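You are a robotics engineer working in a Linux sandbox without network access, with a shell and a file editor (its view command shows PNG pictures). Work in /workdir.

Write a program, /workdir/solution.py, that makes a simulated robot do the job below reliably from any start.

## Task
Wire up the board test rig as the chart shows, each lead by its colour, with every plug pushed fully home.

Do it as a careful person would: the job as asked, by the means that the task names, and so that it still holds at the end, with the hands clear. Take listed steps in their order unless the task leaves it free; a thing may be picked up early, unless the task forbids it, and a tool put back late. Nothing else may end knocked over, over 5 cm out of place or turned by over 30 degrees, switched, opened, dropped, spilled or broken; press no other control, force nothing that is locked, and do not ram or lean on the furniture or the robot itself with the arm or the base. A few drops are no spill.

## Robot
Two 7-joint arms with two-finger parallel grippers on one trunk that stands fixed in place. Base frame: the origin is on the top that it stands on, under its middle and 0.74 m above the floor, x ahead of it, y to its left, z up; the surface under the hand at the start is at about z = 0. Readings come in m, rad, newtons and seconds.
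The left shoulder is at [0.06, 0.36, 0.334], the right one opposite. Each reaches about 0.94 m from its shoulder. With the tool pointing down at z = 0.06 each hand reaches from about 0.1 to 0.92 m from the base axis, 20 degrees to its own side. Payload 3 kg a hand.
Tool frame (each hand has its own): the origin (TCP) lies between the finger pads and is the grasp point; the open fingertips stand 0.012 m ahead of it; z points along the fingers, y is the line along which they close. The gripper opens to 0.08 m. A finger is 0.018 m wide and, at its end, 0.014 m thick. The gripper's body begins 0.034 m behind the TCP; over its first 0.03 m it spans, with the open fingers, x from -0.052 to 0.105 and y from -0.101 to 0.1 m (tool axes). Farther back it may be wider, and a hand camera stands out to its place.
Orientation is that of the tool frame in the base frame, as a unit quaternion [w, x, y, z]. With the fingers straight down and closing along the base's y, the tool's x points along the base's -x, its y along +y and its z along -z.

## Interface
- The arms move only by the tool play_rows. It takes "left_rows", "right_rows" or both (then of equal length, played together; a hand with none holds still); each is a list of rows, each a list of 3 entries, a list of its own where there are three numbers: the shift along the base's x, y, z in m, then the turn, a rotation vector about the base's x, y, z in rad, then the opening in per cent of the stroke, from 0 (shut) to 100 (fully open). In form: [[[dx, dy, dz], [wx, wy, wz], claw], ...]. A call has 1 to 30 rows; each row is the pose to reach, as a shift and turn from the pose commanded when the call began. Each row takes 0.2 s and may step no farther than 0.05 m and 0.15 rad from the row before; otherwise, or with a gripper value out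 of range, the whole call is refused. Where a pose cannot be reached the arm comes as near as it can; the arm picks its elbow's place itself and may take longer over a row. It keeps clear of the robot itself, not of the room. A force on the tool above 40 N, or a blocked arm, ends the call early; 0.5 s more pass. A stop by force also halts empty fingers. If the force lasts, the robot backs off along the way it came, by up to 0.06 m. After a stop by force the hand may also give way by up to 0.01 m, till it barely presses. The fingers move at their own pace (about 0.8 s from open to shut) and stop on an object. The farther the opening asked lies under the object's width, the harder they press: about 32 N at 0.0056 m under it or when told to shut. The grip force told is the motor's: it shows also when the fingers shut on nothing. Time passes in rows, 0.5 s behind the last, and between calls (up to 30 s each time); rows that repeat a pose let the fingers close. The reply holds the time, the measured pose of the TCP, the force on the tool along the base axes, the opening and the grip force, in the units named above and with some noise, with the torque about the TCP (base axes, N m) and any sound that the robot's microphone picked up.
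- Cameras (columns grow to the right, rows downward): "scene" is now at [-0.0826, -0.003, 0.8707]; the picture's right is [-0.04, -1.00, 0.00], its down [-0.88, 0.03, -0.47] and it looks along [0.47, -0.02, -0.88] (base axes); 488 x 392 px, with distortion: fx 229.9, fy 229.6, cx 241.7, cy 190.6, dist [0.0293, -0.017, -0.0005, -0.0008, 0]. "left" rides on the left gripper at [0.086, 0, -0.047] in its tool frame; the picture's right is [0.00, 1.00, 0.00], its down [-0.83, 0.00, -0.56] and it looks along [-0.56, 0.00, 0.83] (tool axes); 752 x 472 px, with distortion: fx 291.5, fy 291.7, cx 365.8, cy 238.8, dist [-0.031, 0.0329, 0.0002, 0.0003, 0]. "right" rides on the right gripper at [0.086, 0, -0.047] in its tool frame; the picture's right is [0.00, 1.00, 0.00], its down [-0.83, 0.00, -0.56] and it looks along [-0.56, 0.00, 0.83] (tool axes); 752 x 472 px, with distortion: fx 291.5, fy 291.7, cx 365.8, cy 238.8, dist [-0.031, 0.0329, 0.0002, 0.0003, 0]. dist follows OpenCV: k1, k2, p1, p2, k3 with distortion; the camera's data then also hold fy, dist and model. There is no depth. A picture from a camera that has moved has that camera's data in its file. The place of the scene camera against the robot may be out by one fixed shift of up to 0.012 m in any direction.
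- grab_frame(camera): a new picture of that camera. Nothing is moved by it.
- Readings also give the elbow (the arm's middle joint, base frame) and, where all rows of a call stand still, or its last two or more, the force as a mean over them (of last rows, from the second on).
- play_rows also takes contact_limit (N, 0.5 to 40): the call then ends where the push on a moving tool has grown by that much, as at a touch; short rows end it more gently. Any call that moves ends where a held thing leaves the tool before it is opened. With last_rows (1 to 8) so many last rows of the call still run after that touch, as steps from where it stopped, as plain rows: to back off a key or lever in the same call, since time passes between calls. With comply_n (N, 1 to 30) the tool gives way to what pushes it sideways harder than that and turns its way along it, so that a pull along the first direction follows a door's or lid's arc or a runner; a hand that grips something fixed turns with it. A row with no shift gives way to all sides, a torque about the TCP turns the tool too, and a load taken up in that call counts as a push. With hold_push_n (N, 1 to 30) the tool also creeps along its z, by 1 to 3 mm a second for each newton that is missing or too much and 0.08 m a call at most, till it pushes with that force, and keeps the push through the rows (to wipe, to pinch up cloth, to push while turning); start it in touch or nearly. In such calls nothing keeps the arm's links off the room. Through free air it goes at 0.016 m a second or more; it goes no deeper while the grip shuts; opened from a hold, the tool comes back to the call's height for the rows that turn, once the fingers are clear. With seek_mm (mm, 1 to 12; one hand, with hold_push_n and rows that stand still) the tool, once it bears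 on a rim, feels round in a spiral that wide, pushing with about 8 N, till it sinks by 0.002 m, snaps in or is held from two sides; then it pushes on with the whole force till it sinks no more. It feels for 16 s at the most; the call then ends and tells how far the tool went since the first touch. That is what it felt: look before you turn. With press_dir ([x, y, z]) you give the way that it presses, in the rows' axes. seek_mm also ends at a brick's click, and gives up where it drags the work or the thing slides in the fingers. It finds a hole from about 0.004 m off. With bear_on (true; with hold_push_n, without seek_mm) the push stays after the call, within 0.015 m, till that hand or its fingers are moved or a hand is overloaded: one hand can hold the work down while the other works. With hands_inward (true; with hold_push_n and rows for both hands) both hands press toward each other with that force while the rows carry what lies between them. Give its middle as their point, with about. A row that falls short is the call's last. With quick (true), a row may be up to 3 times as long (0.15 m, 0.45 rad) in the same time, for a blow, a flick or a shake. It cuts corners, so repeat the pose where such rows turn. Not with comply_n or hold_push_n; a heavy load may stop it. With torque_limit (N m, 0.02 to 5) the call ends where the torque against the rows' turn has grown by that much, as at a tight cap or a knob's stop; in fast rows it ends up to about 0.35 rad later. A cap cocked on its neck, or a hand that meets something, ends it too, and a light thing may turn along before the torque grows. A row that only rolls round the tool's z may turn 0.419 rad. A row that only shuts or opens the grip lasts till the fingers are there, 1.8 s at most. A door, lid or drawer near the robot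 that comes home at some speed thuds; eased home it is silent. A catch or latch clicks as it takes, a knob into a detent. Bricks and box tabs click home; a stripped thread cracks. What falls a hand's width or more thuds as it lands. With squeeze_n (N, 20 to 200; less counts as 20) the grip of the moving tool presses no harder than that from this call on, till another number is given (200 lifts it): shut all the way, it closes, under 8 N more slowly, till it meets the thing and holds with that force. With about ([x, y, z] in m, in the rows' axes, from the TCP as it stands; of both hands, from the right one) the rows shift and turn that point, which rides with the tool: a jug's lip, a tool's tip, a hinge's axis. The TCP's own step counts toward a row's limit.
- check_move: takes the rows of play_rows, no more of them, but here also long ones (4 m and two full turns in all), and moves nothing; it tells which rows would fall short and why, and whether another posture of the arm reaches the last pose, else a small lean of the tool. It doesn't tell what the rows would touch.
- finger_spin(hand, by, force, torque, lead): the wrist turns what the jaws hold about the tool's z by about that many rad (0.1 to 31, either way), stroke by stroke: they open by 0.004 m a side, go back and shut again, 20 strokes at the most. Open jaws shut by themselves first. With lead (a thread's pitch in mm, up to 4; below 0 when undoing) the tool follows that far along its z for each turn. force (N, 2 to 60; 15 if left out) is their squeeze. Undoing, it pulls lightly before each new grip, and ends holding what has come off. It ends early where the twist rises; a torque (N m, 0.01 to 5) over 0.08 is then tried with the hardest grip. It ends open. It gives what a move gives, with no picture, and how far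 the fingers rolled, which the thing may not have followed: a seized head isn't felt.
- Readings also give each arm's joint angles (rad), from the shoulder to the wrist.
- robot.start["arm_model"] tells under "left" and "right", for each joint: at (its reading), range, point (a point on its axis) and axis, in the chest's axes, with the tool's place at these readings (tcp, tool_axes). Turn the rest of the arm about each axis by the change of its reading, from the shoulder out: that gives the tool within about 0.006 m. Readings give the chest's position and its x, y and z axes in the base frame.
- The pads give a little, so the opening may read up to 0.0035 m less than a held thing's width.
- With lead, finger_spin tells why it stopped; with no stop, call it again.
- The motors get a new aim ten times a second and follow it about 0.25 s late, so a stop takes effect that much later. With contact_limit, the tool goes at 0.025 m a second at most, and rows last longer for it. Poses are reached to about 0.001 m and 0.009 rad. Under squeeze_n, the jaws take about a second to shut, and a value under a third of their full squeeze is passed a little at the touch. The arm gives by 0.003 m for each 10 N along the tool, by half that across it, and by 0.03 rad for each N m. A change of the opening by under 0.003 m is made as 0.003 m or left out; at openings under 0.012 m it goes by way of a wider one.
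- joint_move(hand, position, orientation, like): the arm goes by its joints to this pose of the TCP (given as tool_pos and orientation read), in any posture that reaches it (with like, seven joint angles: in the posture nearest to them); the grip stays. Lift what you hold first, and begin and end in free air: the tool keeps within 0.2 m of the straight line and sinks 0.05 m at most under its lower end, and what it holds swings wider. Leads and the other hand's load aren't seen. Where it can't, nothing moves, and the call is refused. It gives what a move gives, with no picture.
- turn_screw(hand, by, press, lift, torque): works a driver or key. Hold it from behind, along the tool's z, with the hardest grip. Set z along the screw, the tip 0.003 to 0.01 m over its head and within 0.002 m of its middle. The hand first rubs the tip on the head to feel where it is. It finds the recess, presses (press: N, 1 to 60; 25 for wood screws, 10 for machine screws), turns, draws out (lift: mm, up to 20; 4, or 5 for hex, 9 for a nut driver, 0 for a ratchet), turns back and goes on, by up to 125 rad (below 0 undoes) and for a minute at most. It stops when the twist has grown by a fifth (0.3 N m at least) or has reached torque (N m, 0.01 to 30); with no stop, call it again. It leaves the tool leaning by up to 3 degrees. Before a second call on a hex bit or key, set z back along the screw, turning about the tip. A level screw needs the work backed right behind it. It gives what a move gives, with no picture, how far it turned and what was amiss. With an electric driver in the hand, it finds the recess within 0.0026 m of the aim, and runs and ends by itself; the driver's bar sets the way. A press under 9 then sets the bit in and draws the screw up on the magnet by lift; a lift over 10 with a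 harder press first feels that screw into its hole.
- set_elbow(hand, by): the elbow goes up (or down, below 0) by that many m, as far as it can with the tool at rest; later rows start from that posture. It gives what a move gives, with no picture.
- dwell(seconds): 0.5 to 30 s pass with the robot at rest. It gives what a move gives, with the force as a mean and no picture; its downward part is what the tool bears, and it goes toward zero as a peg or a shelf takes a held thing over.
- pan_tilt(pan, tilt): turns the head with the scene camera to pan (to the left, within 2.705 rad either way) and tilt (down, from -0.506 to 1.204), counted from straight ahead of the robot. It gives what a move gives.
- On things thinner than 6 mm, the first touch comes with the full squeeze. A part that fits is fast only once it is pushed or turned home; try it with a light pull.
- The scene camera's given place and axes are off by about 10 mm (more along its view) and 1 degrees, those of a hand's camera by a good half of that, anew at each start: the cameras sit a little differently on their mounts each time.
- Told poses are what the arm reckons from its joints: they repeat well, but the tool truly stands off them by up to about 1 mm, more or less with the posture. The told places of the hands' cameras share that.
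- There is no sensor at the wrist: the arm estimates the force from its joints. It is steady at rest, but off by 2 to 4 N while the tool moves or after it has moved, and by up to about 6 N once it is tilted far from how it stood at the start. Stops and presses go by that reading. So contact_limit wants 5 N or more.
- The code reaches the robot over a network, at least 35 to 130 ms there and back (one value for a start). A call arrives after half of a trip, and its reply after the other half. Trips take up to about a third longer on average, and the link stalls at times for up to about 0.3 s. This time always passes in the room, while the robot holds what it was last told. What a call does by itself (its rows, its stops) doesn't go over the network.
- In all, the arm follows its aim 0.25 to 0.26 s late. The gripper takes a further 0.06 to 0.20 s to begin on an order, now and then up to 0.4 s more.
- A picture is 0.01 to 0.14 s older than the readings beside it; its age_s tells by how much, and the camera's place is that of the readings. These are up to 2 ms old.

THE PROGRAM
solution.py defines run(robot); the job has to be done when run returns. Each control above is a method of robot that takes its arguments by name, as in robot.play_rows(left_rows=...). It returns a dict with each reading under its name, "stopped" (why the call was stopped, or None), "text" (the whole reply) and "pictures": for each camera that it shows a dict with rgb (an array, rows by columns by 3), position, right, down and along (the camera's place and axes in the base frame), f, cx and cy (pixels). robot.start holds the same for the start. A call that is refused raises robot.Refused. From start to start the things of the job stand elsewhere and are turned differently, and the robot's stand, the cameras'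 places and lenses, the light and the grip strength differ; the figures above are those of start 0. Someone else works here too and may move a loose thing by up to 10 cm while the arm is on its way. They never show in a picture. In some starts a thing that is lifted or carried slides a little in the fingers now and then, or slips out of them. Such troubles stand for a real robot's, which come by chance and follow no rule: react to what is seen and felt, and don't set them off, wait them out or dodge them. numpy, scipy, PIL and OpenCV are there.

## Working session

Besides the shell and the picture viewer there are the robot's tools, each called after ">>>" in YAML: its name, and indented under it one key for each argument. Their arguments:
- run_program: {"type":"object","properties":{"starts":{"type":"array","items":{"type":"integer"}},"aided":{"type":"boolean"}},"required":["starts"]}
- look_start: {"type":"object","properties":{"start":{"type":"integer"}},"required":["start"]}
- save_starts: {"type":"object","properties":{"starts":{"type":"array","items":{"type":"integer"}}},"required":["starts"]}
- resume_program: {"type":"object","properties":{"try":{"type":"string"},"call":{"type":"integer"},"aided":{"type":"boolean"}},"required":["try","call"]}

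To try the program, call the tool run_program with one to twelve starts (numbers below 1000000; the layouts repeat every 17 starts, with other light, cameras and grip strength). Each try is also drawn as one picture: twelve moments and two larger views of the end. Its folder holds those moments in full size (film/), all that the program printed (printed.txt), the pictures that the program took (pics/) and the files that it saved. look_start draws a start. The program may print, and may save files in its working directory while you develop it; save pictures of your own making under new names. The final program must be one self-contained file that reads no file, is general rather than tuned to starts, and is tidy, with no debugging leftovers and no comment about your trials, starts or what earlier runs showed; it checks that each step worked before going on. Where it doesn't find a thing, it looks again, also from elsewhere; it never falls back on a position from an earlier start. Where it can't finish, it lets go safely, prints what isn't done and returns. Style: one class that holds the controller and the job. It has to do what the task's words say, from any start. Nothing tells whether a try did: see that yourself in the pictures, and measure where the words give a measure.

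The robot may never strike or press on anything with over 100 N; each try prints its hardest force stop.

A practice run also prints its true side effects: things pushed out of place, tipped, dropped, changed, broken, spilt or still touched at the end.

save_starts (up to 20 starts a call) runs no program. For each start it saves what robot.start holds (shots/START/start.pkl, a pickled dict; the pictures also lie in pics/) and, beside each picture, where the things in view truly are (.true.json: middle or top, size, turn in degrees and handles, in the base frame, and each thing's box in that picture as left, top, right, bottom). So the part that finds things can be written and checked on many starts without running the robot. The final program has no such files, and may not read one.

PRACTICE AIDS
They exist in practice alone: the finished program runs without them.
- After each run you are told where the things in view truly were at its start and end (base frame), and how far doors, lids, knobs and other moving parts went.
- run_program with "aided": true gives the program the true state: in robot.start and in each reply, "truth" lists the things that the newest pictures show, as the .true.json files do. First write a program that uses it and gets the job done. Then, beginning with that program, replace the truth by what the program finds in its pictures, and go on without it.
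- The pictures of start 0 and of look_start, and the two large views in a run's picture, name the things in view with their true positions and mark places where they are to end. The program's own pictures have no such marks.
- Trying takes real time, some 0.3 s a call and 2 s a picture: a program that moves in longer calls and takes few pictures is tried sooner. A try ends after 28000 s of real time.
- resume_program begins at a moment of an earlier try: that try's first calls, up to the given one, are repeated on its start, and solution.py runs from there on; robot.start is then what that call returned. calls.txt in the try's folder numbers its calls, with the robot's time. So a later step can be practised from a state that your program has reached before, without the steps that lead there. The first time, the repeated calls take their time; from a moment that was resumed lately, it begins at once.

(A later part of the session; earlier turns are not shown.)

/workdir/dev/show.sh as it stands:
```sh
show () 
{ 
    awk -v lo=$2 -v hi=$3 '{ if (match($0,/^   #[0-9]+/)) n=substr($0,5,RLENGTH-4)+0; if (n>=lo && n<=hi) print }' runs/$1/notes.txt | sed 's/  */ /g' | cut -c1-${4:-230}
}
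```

```bash
cd /workdir; cat src/g_plan.py
```

```text
# ---------------------------------------------------------------- choosing grasps

HAND_POINTS = np.vstack([
    box_points((-0.022, 0.022), (-0.101, 0.101), (-0.034, -0.034), 0.011),
    box_points((-0.028, 0.028), (-0.103, 0.103), (-0.075, -0.055), 0.03),
    box_points((-0.052, -0.029), (-0.018, 0.018), (-0.045, -0.045), 0.004),
    box_points((-0.052, -0.052), (-0.018, 0.018), (-0.082, -0.045), 0.012),
    box_points((0.094, 0.094), (-0.022, 0.022), (-0.049, -0.049), 0.011),
    box_points((0.109, 0.109), (-0.022, 0.022), (-0.068, -0.068), 0.011)])


def clearance(tool, opening, rig, plugged):
    """How far the hand stays from the instruments and the plugs in them, at a pose and straight above it."""
    outer = opening / 2 + FINGER_THICKNESS
    fingers = box_points((-0.009, 0.009), (-outer, outer), (-0.034, 0.012), 0.015)
    x, y, z = within(rig, place(tool, np.vstack([HAND_POINTS, fingers]))).T[..., None]
    blocks = [(0.0, right - 0.008, left + 0.008, top) for right, left, top in INSTRUMENTS]
    blocks += [(0.042, SOCKETS[name] - 0.008, SOCKETS[name] + 0.008, SOCKET_HEIGHT + 0.006) for name in plugged]
    depth, right, left, top = np.array(blocks).T
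    gaps = np.maximum([-depth - x, np.maximum(right - y, y - left), z - top], 0)
    return np.linalg.norm(gaps, axis=0).min()


def grasp_pose(plug, grasp):
    """The tool's pose for a grasp on a lying plug or its cable."""
    point = place(plug, grasp.point)
    point[2] = grasp.height + 0.012 * np.cos(grasp.tilt) + 0.009 * np.sin(grasp.tilt)
    return point, fingers_down(yaw_of(plug[1]) + grasp.yaw, grasp.tilt)


def under_fingers(points, tool, opening, margin=0.0):
    """The area of a bench map's points that lies under or between the open fingers."""
    frame = tool[0], heading(yaw_of(-tool[1]))
    return area_within(points, frame, (-0.011 - 2 * margin, 0.014 + margin), opening / 2 + FINGER_THICKNESS + margin)


def make_grasp(plug, point, yaw, behind, skew, tilt):
    """A grasp at a point and yaw in the plug's frame, which lies that far along the lead behind the body's middle.

    On the body, the fingertips stay above lying cables.
    """
    on_body = abs(behind) < 0.015
    width = 0.007 if behind > 0.015 else 2 * plug.shape.half_width - 0.004 * (not on_body)
    grasp = SimpleNamespace(point=point, yaw=yaw + skew, tilt=tilt, on_body=on_body, behind=max(behind, 0),
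                            height=0.0012 if on_body else 0.0003, ahead=plug.pose[1][:, 0], onward=[],
                            opening=(width + 0.018 * abs(np.sin(skew))) / np.cos(skew) + 0.009)
    tool = grasp_pose(plug.pose, grasp)
    grasp.bodies = under_fingers(plug.bodies, tool, grasp.opening)
    grasp.lying = under_fingers(plug.lying, tool, grasp.opening, 0.001)
    grasp.hanging = under_fingers(plug.hanging, tool, grasp.opening, 0.003)
    if on_body and grasp.lying > 12:
        grasp.height = 0.0042
    grasp.tool = grasp_pose(plug.pose, grasp)
    return grasp


def can_take(arm, rig, plugged, grasp):
    """Whether the wrist can turn that far, which is farther inward than outward, and the hand has room."""
    return (-1.6 < inward(arm) * yaw_of(-grasp.tool[1]) < 2.9
            and clearance(grasp.tool, grasp.opening, rig, plugged) > 0.0045)


def misses_near(tool, missed):
    return sum(np.linalg.norm(tool[0][:2] - point[:2]) < 0.008 for point in missed)


def creep(plug, grasp):
    """How far a plug slides forward while fingers that shut askew turn it square."""
    return min(1.4 * plug.shape.half_width * grasp.yaw ** 2, 0.004)


def hold_on(tool, plug, grasp, forward=0.0):
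    """The pose in the tool of a plug that lay flat and that the fingers have centred, squared and slid forward."""
    rotation = heading(yaw_of(-tool[1]))
    front = np.r_[tool[0][:2], plug.shape.half_height] + rotation @ ([forward, 0, 0] - grasp.point)
    return compose(invert(tool), (front, rotation))


def plugging_grasp(arm, rig, plugged, missed, plug, name):
    """The cost of the best grasp with which this arm can take a plug and push it into a socket, and that grasp."""
    options, point, socket = [], np.array([-GRIP_BACK, 0, 0]), (socket_point(rig, name), rig[1])
    for share, tilt in itertools.product(np.arange(0, 0.81, 0.2), np.arange(0.25, 0.56, 0.025)):
        skew = -np.clip(yaw_of(plug.pose[1]), -share, share)
        grasp = make_grasp(plug, point, 0.0, GRIP_BACK - BODY_LENGTH / 2, skew, tilt)
        home = compose(socket, invert(hold_on(grasp.tool, plug, grasp)))
        home = shifted(home, [0, 0, 0.0012 - grasp.height])
        grasp.onward = [shifted(grasp.tool, [0, 0, 0.08]), shifted(home, [0, 0, 0.045]), home]
        if (grasp.bodies < 10 and misses_near(grasp.tool, missed) < 2 and can_take(arm, rig, plugged, grasp)
                and clearance(home, 2 * plug.shape.half_width + 0.009, rig, []) > 0.002):
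            cost = 3 * tilt + 3 * skew ** 2 + share / 10 + (grasp.lying > 12) + min(grasp.hanging / 50, 4)
            options.append((cost, grasp, home))
    options = sorted(options, key=lambda option: option[0])[:25]
    costs = [cost + max(least_strain(arm, pose) for pose in (grasp.tool, shifted(grasp.tool, [0, 0, 0.11]), home))
             for cost, grasp, home in options]
    return (min(costs), options[np.argmin(costs)][1]) if options and min(costs) < 10 else (np.inf, None)


def socket_grasp(rig, plug, socket):
    """The most upright grasp on a plug in a socket that leaves the hand room to push it home."""
    grasp = SimpleNamespace(point=np.array([-GRIP_BACK, 0, 0]), yaw=0.0, on_body=True, behind=0.007,
                            height=SOCKET_HEIGHT - plug.shape.half_height + 0.0012,
                            opening=2 * plug.shape.half_width + 0.009)
    for grasp.tilt in np.arange(0.25, 0.56, 0.025):
        if clearance(grasp_pose(socket, grasp), grasp.opening, rig, []) > 0.002:
            break
    grasp.tool = grasp_pose((plug.pose[0], socket[1]), grasp)
    return grasp


def fetching_grasp(arm, rig, plugged, missed, plug):
    """The cost of the best grasp on a plug, its pin or its cable, to bring it to a better place, and that grasp.

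    Where the cable runs alongside that of the lead's other plug, a grasp would take both.
    """
    options, fronts = [], [(place(plug.pose, [x, 0, 0]), plug.cable[0][1]) for x in (0.01, -0.003)]
    for index, frame in enumerate(fronts + plug.cable[:20], -len(fronts)):
        point, rotation = compose(invert(plug.pose), frame)
        doubled = index > 1 and any(np.linalg.norm(frame[0] - other) < 0.009 for other, _ in plug.other_cable)
        cost = 6 * doubled + (0.5 + 0.2 * index if index > 1 else 0.8 * max(-index, 0))
        for skew, tilt in itertools.product(np.arange(-0.9, 0.91, 0.3), (0.0, 0.2, 0.4)):
            grasp = make_grasp(plug, point, yaw_of(rotation), 0.01 * index, skew, tilt)
            grasp.ahead = frame[1][:, 0]
            if can_take(arm, rig, plugged, grasp):
                options.append((cost + grasp.bodies / 4 + grasp.lying / (150 if grasp.on_body else 25)
                                + grasp.hanging / 50 + 4 * np.sin(skew) ** 2 + tilt
                                + 3 * misses_near(grasp.tool, missed), grasp))
    options = sorted(options, key=lambda option: option[0])[:50]
    costs = [cost + max(least_strain(arm, shifted(grasp.tool, [0, 0, up])) for up in (0, 0.11))
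             for cost, grasp in options]
    return (min(costs), options[np.argmin(costs)][1]) if options and min(costs) < 60 else (np.inf, None)


def sweep_start(rig, plugged, plug, tool):
    """How far aside the shut fingers come down, clear of the hanging cables, to push them out of the way."""
    options = [(np.inf, np.zeros(3))]
    for distance, angle in itertools.product(np.arange(0, 0.046, 0.0075), np.arange(16) * np.pi / 8):
        shift = distance * rig[1] @ heading(angle)[:, 0]
        start = shifted(tool, shift + [0, 0, 0.01])
        if clearance(start, 0.0, rig, plugged) > 0.004:
            taut = max(distance * np.cos(angle), 0)
            options.append((under_fingers(plug.hanging, start, 0.0, 0.003) / 25 + 25 * distance + 80 * taut, shift))
    return min(options, key=lambda option: option[0])[1]


# ---------------------------------------------------------------- choosing places

def rig_y(rig, plug):
    return within(rig, plug.middle)[1]


def cramping(points):
    """By how much plugs at these points lie too near to an arm's base for the hand to take them leaning forward."""
    offsets = (points[..., None, :2] - BASES) * [1, 1.3]
    return np.maximum(0.315 - np.linalg.norm(offsets, axis=-1).min(-1), 0)


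def clear_spots(rig, bench, colour, wanted, other_end, asides=(0.0,)):
    """Places for a plug to lie in front of the rig, with their costs, the best first.

    A good place is near the rig's y = wanted, on that side of the lead's other end, which is at
    y = other_end, and clear of the other leads at each of some distances aside.
    """
    others = [lead for name, lead in bench.leads.items() if name != colour]
    unseen = bench.grid[~bench.seen][::9]
    points = within(rig, np.vstack([lead.raised for lead in others] + [unseen]))[:, :2]
    weights = np.concatenate([np.full(len(lead.raised), 1.5 + 2 * lead.hangs) + lead.wide for lead in others]
                             + [np.full(len(unseen), 2.0)])
    options = []
    for depth, y in itertools.product(np.arange(0.08, 0.161, 0.01), wanted + np.arange(-0.14, 0.141, 0.007)):
        if SLOTS[0] - 0.04 < y < SLOTS[-1] + 0.04:
            covered = sum(weights @ np.exp(-np.sum(((points - [-depth, y + aside]) / [0.03, 0.028]) ** 2, axis=1))
                          for aside in asides) / 200
            width = (y - other_end) * np.sign(wanted - other_end)
            cost = (covered + 8 * abs(y - wanted) + 150 * (y - wanted) ** 2 + 8 * abs(depth - 0.09) + (width < 0)
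                    + 80 * max(0.045 - abs(width), 0) + 30 * max(abs(width) - 0.22, 0))
            spot = place(rig, [-depth, y, 0])
            options.append((cost + 150 * cramping(spot), spot))
    return sorted(options, key=lambda option: option[0])


def laying_pose(arm, spots, grasp):
    """The cost of the best of some spots for a held plug, and the tool's pose that lays it there, facing the rig."""
    options = []
    for cost, spot in spots[:120:2]:
        pose = spot + [-grasp.behind, 0, min(grasp.tool[0][2], 0.017)], fingers_down(0, grasp.tilt)
        options.append((cost + least_strain(arm, pose) / 3, pose))
    return min(options, key=lambda option: option[0])


def lifting_path(arm, bend, grasp):
    """The cost of the best way to lift a whole lead by a plug, and its tool poses.

    The hand goes up over the lead's bend, so that a lead that is hooked into it is not dragged toward the rig.
    """
    side, options = inward(arm), []
    for x, aside in itertools.product((0.27, 0.3, 0.33, 0.36), (-0.1, -0.05, 0.0, 0.05, 0.1, 0.15)):
        path = [(np.array([x, bend[1] + aside * side, z]), fingers_down(side * yaw))
                for z, yaw in ((0.17, 0.8), (HANG_HEIGHT - grasp.behind, 2.1))]
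        off_bend = np.linalg.norm((path[0][0] - bend)[:2])
        options.append((15 * off_bend + max(least_strain(arm, pose) for pose in path) / 3, path))
    return min(options, key=lambda option: option[0])


def landing_path(arm, rig, spots, grasp):
    """The cost of the best spot for the far plug of a hanging lead, that spot, and the tool's poses to land it.

    The held plug is led round in a U. It always points the way it goes, so that the lead gets no twist.
    """
    side, top, options = inward(arm), HANG_HEIGHT - grasp.behind, []
    for cost, spot in spots[:90:3]:
        path = [(place((spot, rig[1]), [-back, side * aside, max(top - drop, 0.13)]),
                 rig[1] @ heading(0, -lean) @ fingers_down(side * yaw, grasp.tilt))
                for back, aside, drop, yaw, lean in LANDING]
        options.append((cost + max(least_strain(arm, pose) for pose in path) / 3, spot, path))
    return min(options, key=lambda option: option[0])


def pair_up(rig, plugs, names):
    """Pairs of a plug and a socket's name, with costs: the lead's other plug is neither covered nor dragged along."""
    pairs = []
    for plug, name in itertools.product(plugs, names):
        cost = 2 * abs(SOCKETS[name] - rig_y(rig, plug))
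        for other in plugs:
            if other is not plug:
                point = within(rig, other.middle)[:2]
                leg = np.array([[-0.07, SOCKETS[name]], [point[0] - 0.17, rig_y(rig, plug)]])
                gap = min(segment_distance(point, *leg), segment_distance(point, leg[0] * [0, 1], leg[0]))
                cost += 2.5 * np.exp(-(gap / 0.028) ** 2) + 12 * max(abs(SOCKETS[name] - point[1]) - 0.14, 0)
        pairs.append((cost, plug, name))
    return pairs


# ---------------------------------------------------------------- choosing the order

def lead_places(rig, plugs):
    """Points of a loose lead in the rig's frame, its plugs first: as it lies, and as it would lie in each slot."""
    stops, ends = (0, 5, 10, 15), (plugs * 2)[:2]
    lying = [within(rig, plug.cable[:stop + 1][-1][0])[:2] for stop in stops for plug in ends]
    laid = [[-0.09 - 0.01 * stop, side * LEAD_WIDTH / 2] for stop in stops for side in (-1, 1)]
    return np.concatenate([[lying], laid + np.outer(SLOTS, [0, 1])[:, None]])


def covering(ends, places):
    """How badly a lead that hangs in a V between two points along the rig covers a loose lead in each place."""
    depth, aside = -places[..., 0], np.abs(places[..., 1] - np.mean(ends))
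    outside = aside - np.interp(depth, (0.07, 0.2), (np.ptp(ends) / 2, 0.02))
    under = (np.exp(-(np.hypot(np.maximum(outside, 0), np.maximum(depth - 0.2, 0)) / 0.03) ** 2)
             * np.interp(-outside, (0.03, 0.07), (1.0, 0.5)))
    return 1.5 * under[:, :2].sum(1) + 0.3 * under[:, 2:].max(1)


def overlap(first, second):
    """How much two loose leads are in each other's way, for each pair of their places."""
    offsets = (first[:, None, :, None] - second[:, None]) / [0.06, 0.028]
    near = np.exp(-np.sum(offsets ** 2, -1))
    return 4 * np.maximum(near[:, :, :2].max((2, 3)), near[..., :2].max((2, 3))) + 1.0 * near.max((2, 3))


def next_action(rig, wiring, loose, linked, movable):
    """The lead to go on with, the slot to move it to (None: it is plugged in), and whether it is lifted for that.

    A plugged lead hangs over the bench in front of its sockets, where plugs are then hard to take. So all
    orders are played through, in which the leads that would be covered may first be moved to a free slot.
    """
    ends = {colour: np.array([SOCKETS[name] for name in names]) for colour, names in wiring.items()}
    places = {colour: lead_places(rig, plugs) for colour, plugs in loose.items()}
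    ys = {colour: places[colour][:, :2, 1].mean(1) for colour in loose}
    goals = {colour: np.clip(ys[colour], ends[colour].min(), ends[colour].max()) for colour in loose}
    far = {colour: np.interp(np.abs(ys[colour] - goals[colour]), (0.05, 0.19, 0.5), (0, 0.3, 6)) for colour in loose}
    covered = {(top, lead): covering(ends[top], places[lead]) for top in wiring for lead in loose}
    crowded = {pair: overlap(places[pair[0]], places[pair[1]]) for pair in itertools.permutations(loose, 2)}
    slots = place(rig, [[-0.08, y, 0] for y in (0, *SLOTS)])

    def hindered(top, lead, at):
        """A lead is covered by the one that is plugged in, or lies on that one's way to its sockets."""
        return covered[top, lead] + ((ys[lead] - ys[top][at[top]]) * (ys[lead] - goals[top][at[top]]) < 0)

    def partners(lead, at):
        return [other for other in wiring if {lead, other} in linked and not at[lead] and not at.get(other)]

    def dragging(lead, others, at):
        """A lead on its way to its sockets drags a loose one that is hooked into it, and pulls on a plugged one."""
        way = abs(ys[lead][0] - ends[lead].mean())
        return sum(0.2 + 5 * way if other in others else 2.5 for other in partners(lead, at))

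    def picking(lead, others, at):
        costs = [sum(plug.crowding.get(other, 0) for other in others if not at[other]) for plug in loose[lead]]
        return (min(costs) + 0.5 * max(costs)) * (not at[lead])

    def moving(lead, others, at):
        """The costs of moving a lead to each slot, and for which it has to be lifted rather than shifted."""
        lifted = np.abs(ys[lead] - ys[lead][0]) > (0 if partners(lead, at) else 0.2)
        for other in others:
            lifted |= (ys[other][at[other]] - ys[lead][0]) * (ys[other][at[other]] - ys[lead]) < 0
        barred = ((np.abs(slots[:, 1]) > np.where(lifted, 0.26, 0.49)) | lifted & (PLUGS[lead] is USB)
                  | (lead not in movable))
        upset = sum(2.5 if PLUGS[other] is USB else 0.7 for other in partners(lead, at) if other in others)
        return (1 + (0.3 + upset) * lifted + 100 * barred + 100 * cramping(slots)
                + sum(crowded[lead, other][:, at[other]] for other in others)
                + sum(covered[top, lead] for top in wiring if top != lead and top not in others)), lifted

    def outcome(order):
        at, total, actions = dict.fromkeys(order, 0), 0.0, []
        for turn_number, colour in enumerate(order):
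            later = order[turn_number + 1:]
            for rank, lead in [*enumerate(later, 1), (0, colour)]:
                hooked = colour in partners(lead, at) if rank else partners(lead, at)
                if at[lead] or not (hooked or rank and hindered(colour, lead, at)[0] > 0.3):
                    continue
                others = [other for other in (colour, *later) if other != lead]
                costs, lifted = moving(lead, others, at)
                costs[0] = 2.5 * len(partners(lead, at))
                slot = np.argmin(costs + far[lead] + sum(hindered(top, lead, at) for top in others[:rank]))
                if slot:
                    total += costs[slot] + picking(lead, others, at) + 0.01 * len(later)
                    at[lead] = slot
                    actions.append((lead, SLOTS[slot - 1], bool(lifted[slot])))
            total += (far[colour][at[colour]] + dragging(colour, later, at) + picking(colour, later, at)
                      + sum(hindered(colour, lead, at)[at[lead]] for lead in later))
            actions.append((colour, None, False))
        return total, actions

    return min(map(outcome, itertools.permutations(loose)), key=lambda result: result[0])[1][0]
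```

```bash
cd /workdir; . dev/show.sh; show 039_start111 44 75 170 | grep -vE 'joint' ; ls runs/039_start111/pics | grep png | awk -F_ '$1+0>=44 && $1+0<=85 || $1+0>=455 && $1+0<=600' | tr '\n' ' '
```

```text
 #44 play_ r t79 [ 0. 0. 64.9] -> [389.1 26.5 135.2] F [ 0. -0.3 0. ] g0.0 q [ 1.6 0.2 -0.7 2.5 -0. 0.4 0.9] 
= adjust ([468.9 82.1 0. ] e[0. 0. 0.2], [-4. 3.3 7.7 -5.2 -6.8 -4.6])
= measure_rig [468.9 82.1 0. ] e[0. 0. 0.2]
 #46 PIC
= look_down <black [401.8 379.1 5.3] yaw 18 c1.98> <black [419. 335. 5.2] yaw 24 c1.97> <red [424.7 225.4 6.3] yaw -21 c1.97> <red [442.5 263.7 6.3] yaw -22 c1.95> <green
= crossings [('black', 'red'), ('white', 'yellow')]
 #50 PIC
= look_down <green [350.6 187. 5.8] yaw 10 c1.94> <green [358.5 145.4 6. ] yaw 10 c1.94> <yellow [338.7 86.6 5.8] yaw 28 c1.91> <yellow [345. 63.9 6. ] yaw 35 c1.86> <whi
= crossings [('black', 'red'), ('white', 'yellow')]
 #52 PIC
= look_down <yellow [345. 64. 6.3] yaw 35 c1.88> <yellow [338.9 87.1 5.4] yaw 28 c1.88> <white [372.1 -49.4 6.2] yaw -2 c1.99> <white [380.8 -8.5 6.2] yaw -5 c1.98> <blue
 #55 PIC
= look_down <black [402.5 378.6 5.3] yaw 18 c1.99> <black [419.7 334.6 5.1] yaw 25 c1.90> <red [425.4 225.2 6.4] yaw -22 c1.99> <red [443.3 263.3 6.6] yaw -23 c1.96> <gre
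= crossings [('black', 'red'), ('white', 'yellow')]
= next_action (black, 0.400, False)
 #62 PIC
= look_down <black [418.5 332.3 5.4] yaw 26 c1.94> <black [401.7 376.6 5.4] yaw 19 c1.78> <red [423.8 224.4 6.5] yaw -21 c1.98> <red [442. 261.9 6.1] yaw -23 c1.92> <gree
> locate (black)
 #64 PIC
= look_down <black [401.7 377.1 5.5] yaw 18 c1.92> <black [418.9 332.5 4.5] yaw 26 c1.58> <red [424.1 225. 7. ] yaw -21 c1.96> <red [441.8 263. 7.2] yaw -22 c1.82> <green
= locate <black [401.7 377.1 5.5] yaw 18 c1.92> <black [418.9 332.5 4.5] yaw 26 c1.58> <red [424.1 225. 7. ] yaw -21 c1.96> <red [441.8 263. 7.2] yaw -22 c1.82> <green [3
= laying_pose (0.007, [379.9 506.6 13.2] e[180. 0. 180.])
= laying_pose (inf, [319.9 506.6 12.3] e[180. 0. 180.])
> carry_out (FETCH l <black [401.7 377.1 5.5] yaw 18 c1.92> >507 <at [-14. -0.] yaw 0.0 tilt 0.00 b0 l0 h0> land None cost -3.4)
> approach (<black [401.7 377.1 5.5] yaw 18 c1.92>, <at [-14. -0.] yaw 0.0 tilt 0.00 b0 l0 h0>)
 #66 play_ l t130 [ 0.2 -0.7 -76.4] -> [401.9 376.3 58.1] F [-0.3 0. 3.2] g20.9 q 
 #67 PIC
= fit [415. 381.4 5.4] e[ 2.7 0.3 18.2] -> [415.1 381.5 6.2] e[-4.1 -2. 17.9] 62/65
 #68 play_ l t131 [ -0.1 0.9 -25.6] -> [401.8 377.2 33.3] F [-0.7 -0.3 2.6] g20.9 q 
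= approach [401.8 377.2 13.2] e[ 180. 0. -162.1]
 #69 play_ l t135 [ 0. 0. -20.1] -> [401.6 377. 13.3] F [-0.1 0.1 3. ] g20.9 q 
 #70 play_ l t136 [0. 0. 0.] -> [401.6 377. 13.2] F [-0.1 0.1 3. ] g11.0 q 
 #71 play_ l t140 [ 0. 0. 81.8] -> [402.1 377.2 94.9] F [-0.1 -0.4 -1.1] g11.0 q [ 1.7 0.9 -1.5 2.8 1.4 0.9 -0.6] 
> lay_down (FETCH l <black [401.7 377.1 5.5] yaw 18 c1.92> >507 <at [-14. -0.] yaw 0.0 tilt 0.00 b0 l0 h0> land None cost -3.4)
= laying_pose (0.007, [379.9 506.6 13.2] e[180. 0. 180.])
 #72 play_ l t143 [-11.1 64.7 0.1] -> [390.7 442.5 94.4] F [ 0. -1.1 1.4] g11.0 q [ 1.5 0.9 -1.5 2.8 1.4 0.9 -1. ] 
 #73 play_ l t146 [-10.8 64.1 0.6] -> [380.3 506.4 95.1] F [-0.2 -1.4 2.3] g11.0 q [ 1.3 0.8 -1.5 2.7 1.3 0.9 -1.3] 
 #74 play_ l t148 [ -0.4 0.2 -41.9] -> [379.6 506. 53.2] F [-0.2 0.4 1.6] g11.0 q 
 #75 play_ l t150 [ 0.3 0.6 -40. ] -> [379.7 506.7 13.1] F [-0.6 -0.2 3.2] g11.0 q 
047_right.png 050_right.png 053_right.png 055_right.png 059_right.png 064_right.png 067_right.png 071_right.png 080_left.png 083_left.png 455_right.png 460_right.png 465_right.png 476_right.png 488_right.png 492_right.png 503_right.png 515_right.png 520_right.png 527_left.png 529_left.png 531_left.png 536_left.png 542_right.png 544_right.png 546_right.png 553_left.png 555_left.png 557_left.png 581_left.png 584_left.png 600_left.png 
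```

```bash
cd /workdir; cat dev/pics.py; . dev/show.sh; show 039_start111 76 105 150 | grep -E 'PIC|carry_out|look_down'; echo; show 039_start111 455 585 130 | grep -E 'PIC|carry_out|look_down|PRINT' | tail -42
```

```text
import sys; sys.path.insert(0,'/workdir/dev')
from viz import *
D=load(sys.argv[1]); ims=[]
for n in map(int,sys.argv[2:]):
    im=getview(D,n).rgb.copy(); im=np.clip(im*(120/np.median(im)),0,255).astype(np.uint8); cv2.putText(im,str(n),(5,25),0,.8,(255,0,255),2); ims.append(im)
sheet(ims,2)
 #80 PIC
= look_down <black [401.1 490.7 5.3] yaw 36 c1.90> <black [443.2 341.2 4.4] yaw 15 c1.82> <red [427.9 272.7 6.2] yaw -43 c1.92> <red [400.1 243.4 6.7]
> carry_out (FETCH l <black [443.2 341.2 4.4] yaw 15 c1.82> >443 <at [-24. 0.] yaw -0.3 tilt 0.40 b0 l0 h0> land None cost -1.3)
 #84 PIC
 #100 PIC
= look_down <black [394. 481.8 5.8] yaw 30 c1.66> <black [387.1 452.8 5.8] yaw 51 c1.53> <red [421.9 275.9 6.4] yaw -39 c1.99> <red [399.4 243.3 6.3] 
 #103 PIC
= look_down <yellow [338.7 85.1 5.6] yaw 28 c1.91> <yellow [344.6 62.3 6.2] yaw 35 c1.88> <white [371.3 -50.6 5.9] yaw -2 c1.99> <white [380.1 -9.8 6.
 #105 PIC
= look_down <yellow [338.8 85.2 5.7] yaw 28 c1.91> <yellow [344.8 62.4 6.6] yaw 36 c1.86> <white [371.5 -50.4 5.7] yaw -2 c1.98> <white [380.1 -9.6 6.

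= look_down <black [396.8 468.1 6.2] yaw 26 c1.29> <black [380.5 465.7 5.6] yaw -139 c1.11>
 #466 PIC
= look_down <blue [ 381.1 -177.8 6.4] yaw -7 c1.94> <blue [ 382.1 -221.3 6.4] yaw -18 c1.93>
 #473 PIC
= look_down 
 #475 PIC
= look_down <black [386.7 470.2 5.4] yaw 40 c1.41> <black [397.3 465.8 6.1] yaw 33 c1.37>
 #477 PIC
= look_down 
 #482 PIC
= look_down <blue [ 380.9 -222.5 6. ] yaw -17 c1.93> <blue [ 380. -178.9 6.4] yaw -7 c1.92>
 #488 PIC
= look_down <blue [ 380.1 -177.9 5.9] yaw -7 c1.95> <blue [ 381.1 -221.3 7.6] yaw -17 c1.94>
 #490 PIC
= look_down <blue [ 380.6 -178.1 5.9] yaw -7 c1.98> <blue [ 381.8 -220.8 6.5] yaw -17 c1.97>
 #492 PIC
= look_down 
 #498 PIC
= look_down 
 #500 PIC
= look_down <black [399.9 462.5 5.6] yaw 47 c1.45> <black [387.1 469.9 5.5] yaw 38 c1.44>
 #502 PIC
= look_down <black [398.1 461.9 5.7] yaw 48 c1.34>
> carry_out (FETCH l <black [398.1 461.9 5.7] yaw 48 c1.34> >462 <at [-83.5 -6.5] yaw 0.2 tilt 0.00 b0 l29 h3> land None cost 2.5)
 #525 PIC
= look_down <black [370.9 476.2 4.5] yaw 55 c1.74> <black [379.1 444.4 5. ] yaw -25 c1.60>
> carry_out (FETCH l <black [370.9 476.2 4.5] yaw 55 c1.74> >490 <at [-14. -0.] yaw 0.3 tilt 0.00 b0 l0 h0> land None cost -2.2)
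 #528 PIC
 #544 PIC
= look_down <black [372.4 496.5 5.2] yaw 30 c1.89> <black [396. 444.3 5.2] yaw -30 c1.56>
> carry_out (PLUG l <black [372.4 496.5 5.2] yaw 30 c1.89> >supply - <at [-21. 0.] yaw 0.0 tilt 0.48 b0 l0 h0> land None cost 0.4)
 #548 PIC
 #560 PIC
 #571 PIC
= look_down <black [389.2 423.1 5.8] yaw 79 c1.91>
> carry_out (FETCH l <black [389.2 423.1 5.8] yaw 79 c1.91> >437 <at [10. 0.] yaw -0.9 tilt 0.20 b0 l0 h0> land None cost 2.4)
 #575 PIC
!! carry_out RuntimeError('the cable is not between the fingers')
PRINT Trouble: the cable is not between the fingers
 #581 PIC
= look_down <black [385. 418.7 5.6] yaw 86 c1.85>
> carry_out (FETCH l <black [385. 418.7 5.6] yaw 86 c1.85> >440 <at [-139.2 42.2] yaw -0.8 tilt 0.40 b0 l0 h11> land None cost 9.9
```

```bash
cd /workdir; sed -n 1,40p dev/viz.py; python3 dev/pics.py 039_start111 64 80 100 502 525 571
```

```text
import sys; sys.path.insert(0,'/workdir/dev')
from sol import *
def crop(view,share,pose,shape,size=240,half=None,text=''):
    c=project(view,place(pose,[-0.014,0,0])); d=within(view.pose,place(pose,[-0.014,0,0]))[2]
    half=half or 0.03*291/d; k=size/(2*half)
    M=np.array([[-k,0,size/2+k*c[0]],[0,-k,size/2+k*c[1]]])
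    a=cv2.warpAffine(view.rgb,M,(size,size),flags=cv2.INTER_CUBIC); a=np.clip(a*(120/max(np.median(view.rgb),40)),0,255).astype(np.uint8)
    b=cv2.warpAffine((share*255).astype(np.uint8),M,(size,size),flags=cv2.INTER_LINEAR); b=np.dstack([b]*3)
    pts,_=outline(view,pose,shape)
    for p in np.r_[project(view,place(pose,pts)),project(view,place(pose,[[shape.pin,0,0]]))]:
        q=M@np.r_[p,1]
        cv2.circle(b,(int(q[0]*8),int(q[1]*8)),8,(255,0,255),-1,cv2.LINE_AA,3); cv2.circle(a,(int(q[0]*8),int(q[1]*8)),4,(0,255,255),-1,cv2.LINE_AA,3)
    cv2.putText(a,text,(2,12),0,0.4,(255,0,255),1)
    return np.hstack([a,b])
def sheet(ims,cols,out='/tmp/m.png'):
    H=max(i.shape[0] for i in ims);W=max(i.shape[1] for i in ims)
    M=np.zeros((H*((len(ims)+cols-1)//cols),W*cols,3),np.uint8)
    for k,im in enumerate(ims): M[k//cols*H:k//cols*H+im.shape[0],k%cols*W:k%cols*W+im.shape[1]]=im
    cv2.imwrite(out,M[...,::-1])
import pickle,glob,os
np.set_printoptions(precision=1,suppress=True,linewidth=200)
def load(run):
    d=glob.glob(f'/workdir/runs/{run}')[0]; D=pickle.load(open(d+'/log.pkl','rb'))
    files=[f for f in sorted(glob.glob(d+'/pics/*.png'),key=lambda f:int(os.path.basename(f).split('_')[0])) if not os.path.basename(f).startswith('000')]
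    pics=[l for l in D['log'] if l['f']=='pic']; D['file']={p['n']:f for p,f in zip(pics,files)}; D['pics']={p['n']:p for p in pics}
    return D
def getview(D,n):
    p=D['pics'][n]; pic=dict(p['pic'],rgb=cv2.imread(D['file'][n])[...,::-1].copy()); h=p['cam']
    return make_view(pic,D['nominal'][h],D['error'][h]) if h!='scene' else make_view(pic)
def getbench(D,n,plugged=()):
    rig=D['rigs'][D['pics'][n]['cam']]; return bench_map(getview(D,n),rig,plugged),rig
```

View /tmp/m.png

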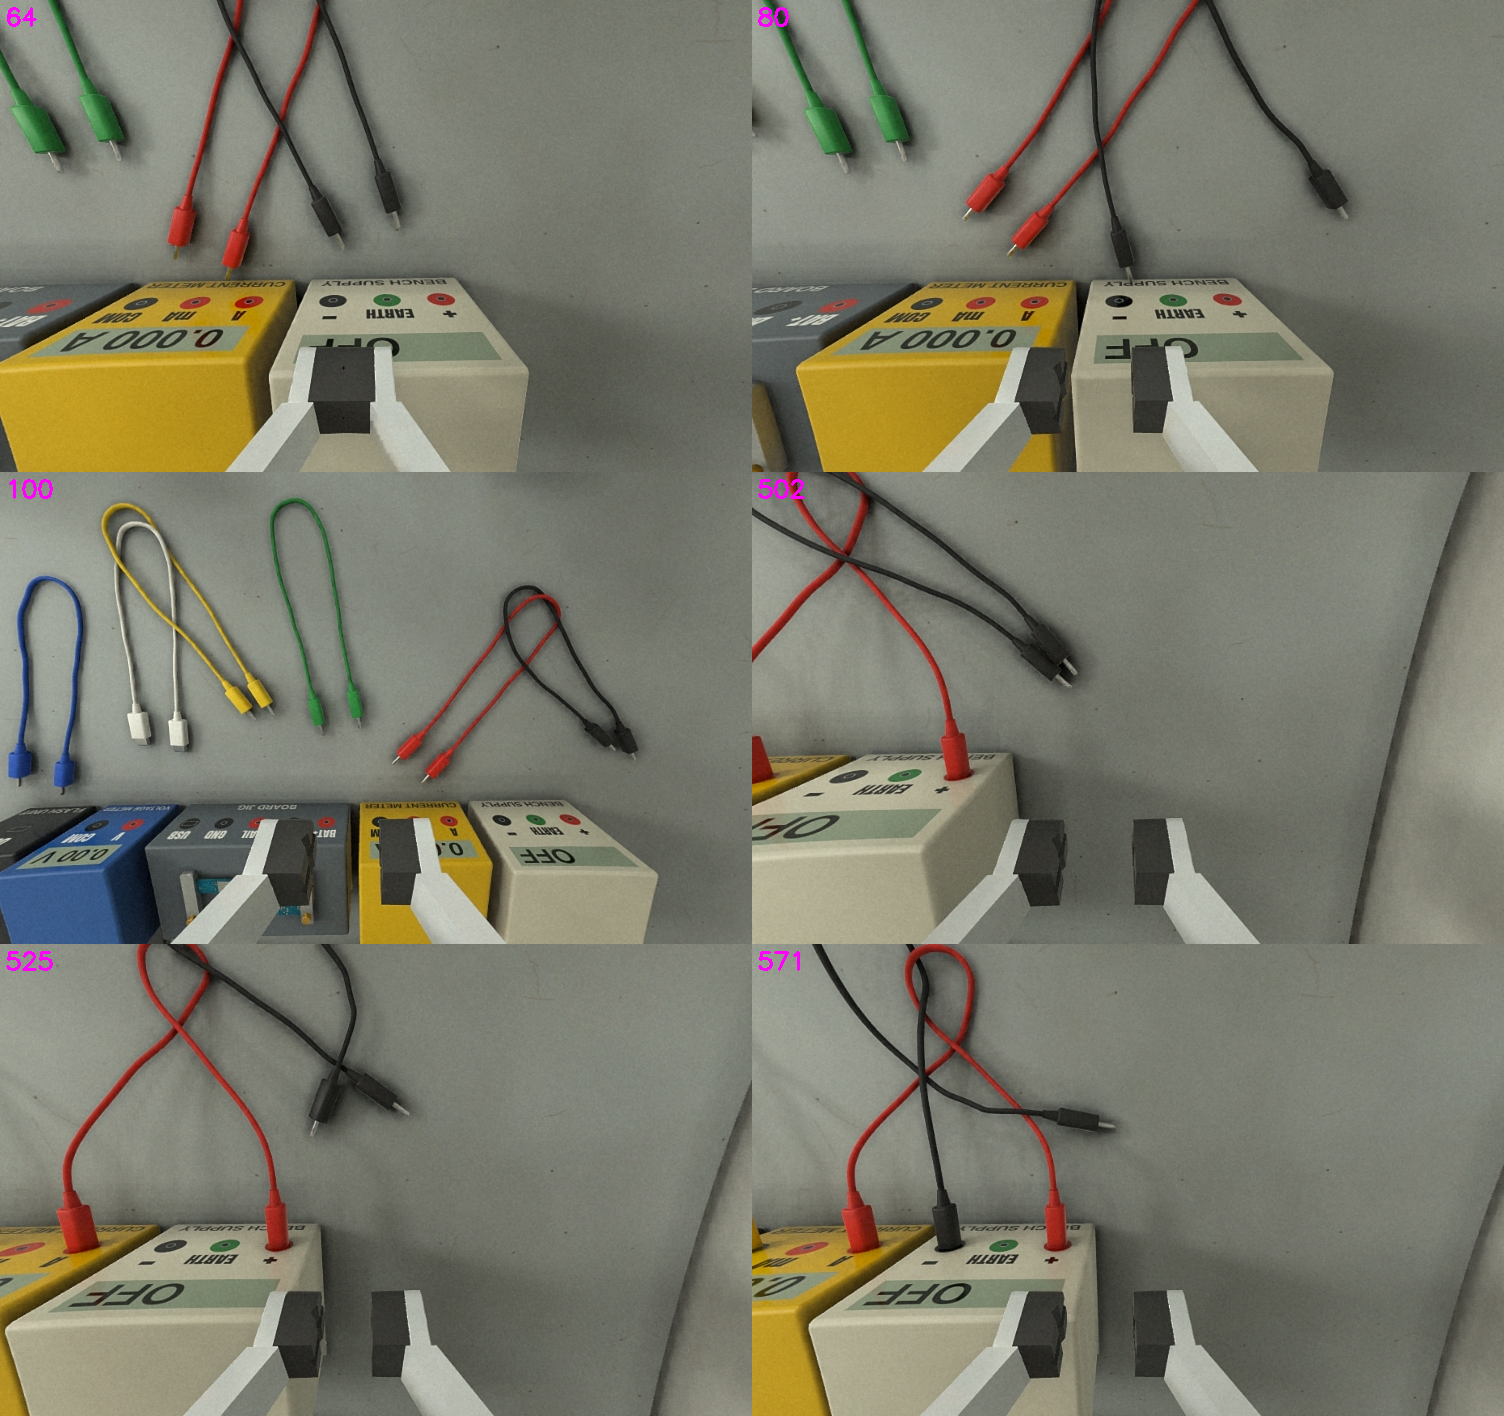

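```bash
cd /workdir; . dev/show.sh; grep -nE '^(PRINT|> carry_out|= next_action|> start_over|> reseat|> inspect)' runs/039_start111/notes.txt | cut -c1-170 | tail -n +61 | head -30; show 039_start111 700 1800 130 | grep -E 'PIC|start_over|reseat|PRINT' | sed 's/ PIC//' | tr '\n' ' ' | cut -c1-2500;  python3 dev/pics.py 039_start111 575 581 601 597
```

```text
1602:> carry_out (FETCH l <black [324.8 305.    6.3] yaw -91 c1.85> >270 <at [-3.  0.] yaw -0.6 tilt 0.00 b0 l0 h0> land None cost 7.8)
1634:> carry_out (FETCH l <black [323.4 275.1   6.5] yaw -69 c1.55> >261 <at [10.  0.] yaw 0.3 tilt 0.00 b0 l0 h0> land None cost 3.1)
1666:> carry_out (FETCH l <black [324.7 274.3   6. ] yaw -71 c1.55> >260 <at [10.  0.] yaw -0.6 tilt 0.40 b0 l0 h0> land None cost 3.6)
1703:> carry_out (FETCH l <black [346.5 259.1   6.6] yaw -39 c1.62> >259 <at [10.  0.] yaw 0.0 tilt 0.20 b0 l1 h5> land None cost 2.6)
1741:> carry_out (FETCH l <black [342.5 265.1   5.6] yaw -49 c1.71> >258 <at [10.  0.] yaw 0.3 tilt 0.00 b0 l2 h9> land None cost 0.6)
1777:> carry_out (FETCH l <black [327.5 280.7   5.8] yaw -77 c1.60> >267 <at [10.  0.] yaw 0.6 tilt 0.00 b0 l1 h24> land None cost 4.3)
1814:> carry_out (FETCH l <black [339.  265.4   5.7] yaw -51 c1.74> >258 <at [10.  0.] yaw 0.3 tilt 0.00 b0 l3 h11> land None cost 0.8)
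1851:> carry_out (FETCH l <black [331.2 266.    5.8] yaw -54 c1.77> >259 <at [10.  0.] yaw 0.3 tilt 0.00 b0 l2 h9> land None cost 1.5)
1888:> carry_out (FETCH l <black [329.8 265.8   5.5] yaw -55 c1.80> >259 <at [10.  0.] yaw 0.3 tilt 0.00 b0 l2 h11> land None cost 1.4)
1917:PRINT Trouble with the black lead: its plug cannot be brought home
1918:> inspect ()
1964:> reseat (black, jig BAT-)
1990:> carry_out (FETCH l <black [330.6 266.1   5.8] yaw -55 c1.73> >259 <at [10.  0.] yaw 0.3 tilt 0.00 b0 l3 h10> land None cost 1.3)
2026:> carry_out (FETCH l <black [331.1 266.4   5.5] yaw -54 c1.81> >259 <at [10.  0.] yaw 0.3 tilt 0.00 b0 l3 h10> land None cost 1.3)
2063:> carry_out (FETCH l <black [342.5 265.7   5.8] yaw -52 c1.79> >259 <at [10. -0.] yaw 0.3 tilt 0.00 b0 l3 h10> land None cost 0.7)
2078:PRINT Trouble: the cable is not between the fingers
2095:PRINT Trouble with the black lead: a plug lies where no hand can take it
2096:> start_over (black)
2153:PRINT Trouble: the way is out of the arm's reach
2173:> reseat (black, jig BAT-)
2199:> carry_out (FETCH r <black [366.9 219.9   8.1] yaw 175 c1.78> >241 <at [10.  0.] yaw -0.3 tilt 0.00 b0 l0 h0> land None cost 2.2)
2210:PRINT Trouble: the plug is no longer where it was seen
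2223:> carry_out (PLUG l <black [368.1 218.    6. ] yaw 34 c1.76> >jig BAT- <at [-21.   0.] yaw -0.2 tilt 0.55 b5 l8 h101> land None cost 1.3)
2239:PRINT Trouble: something lies under the hand
2253:> carry_out (PLUG r <black [360.7 194.9   6.5] yaw 27 c1.88> >jig BAT- <at [-21.   0.] yaw 0.0 tilt 0.25 b0 l39 h131> land None cost 2.0)
2272:PRINT Trouble: the plug is not between the fingers
2294:> carry_out (PLUG l <black [455.2 546.    5.4] yaw 9 c1.47> >supply - <at [-21.   0.] yaw 0.0 tilt 0.48 b0 l1 h0> land None cost -0.3)
2306:PRINT Trouble: the plug is not between the fingers
2321:> carry_out (PLUG l <black [397.8 290.2   5.6] yaw -80 c1.60> >jig BAT- <at [-21.   0.] yaw 0.8 tilt 0.30 b0 l99 h91> land None cost 7.7)
2337:PRINT Trouble: the plug is not between the fingers
PRINT Trouble: the plug is not between the fingers PRINT Trouble with the black lead: its plug cannot be brought home > start_over (black)  #709  #712 > reseat (black, jig BAT-)  #771  #773  #775  #777  #783  #795  #807 PRINT Trouble with the black lead: a plug lies where no hand can take it  #811  #816  #827  #829  #831  #847  #851  #864  #876  #878  #880  #882  #884  #886  #888  #895  #897  #899  #901 > reseat (black, jig BAT-)  #904  #906  #908  #910 PRINT Trouble with the black lead: a plug lies where no hand can take it > start_over (black)  #912  #915 !! start_over RuntimeError("the way is out of the arm's reach") PRINT Trouble: the way is out of the arm's reach > reseat (black, jig BAT-)  #977  #979  #981  #983  #988  #1000  #1011  #1013  #1016  #1034  #1036  #1039  #1057  #1060  #1078  #1081  #1104  #1108  #1130  #1133  #1154  #1157  #1179  #1182  #1204  #1207  #1229  #1232 PRINT Trouble with the black lead: its plug cannot be brought home  #1254  #1256  #1258  #1260  #1262  #1264  #1266  #1268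  #1270  #1272  #1274 > reseat (black, jig BAT-)  #1277  #1279  #1281  #1285  #1287  #1290  #1311  #1314  #1336  #1339 PRINT Trouble: the cable is not between the fingers  #1348  #1350  #1352  #1354 PRINT Trouble with the black lead: a plug lies where no hand can take it > start_over (black)  #1357  #1360 !! start_over RuntimeError("the way is out of the arm's reach") PRINT Trouble: the way is out of the arm's reach > reseat (black, jig BAT-)  #1421  #1423  #1425  #1427  #1437 PRINT Trouble: the plug is no longer where it was seen  #1445  #1450 PRINT Trouble: something lies under the hand  #1460  #1471 PRINT Trouble: the plug is not between the fingers  #1480  #1487  #1489  #1491  #1495 PRINT Trouble: the plug is not between the fingers  #1502  #1504  #1506  #1510 PRINT Trouble: the plug is not between the fingers  #1526  #1528  #1530  #1534 PRINT Trouble: the plug is no longer where it was seen  #1538  #1542 PRINT Trouble: the plug is not between the fingers  #1549  #1553 PRINT Trouble: the plug is no longer where it was seen  #1557  #1561 PRINT Trouble: the plug is not between the fingers PRINT Trouble with the black lead: its plug cannot be brought home  #1568  #1570  #1572  #1574  #1576  #1578  #1580  #1582  #1584  #1586 > reseat (black, jig BAT-)  #1589  #1591  #1593 > reseat (black, supply -)  #1596  #1598  #1600  #1603  #1605  #1607  #1610 PRINT Trouble: the plug is not between the fingers  #1616  #1619 PRINT Trouble: the plug is no longer where it was
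```

```bash
cd /workdir; . dev/show.sh; show 039_start111 594 600 130 | grep PIC;  python3 dev/pics.py 039_start111 575 581 783 807 1013 1232
```

```text
 #597 PIC
```

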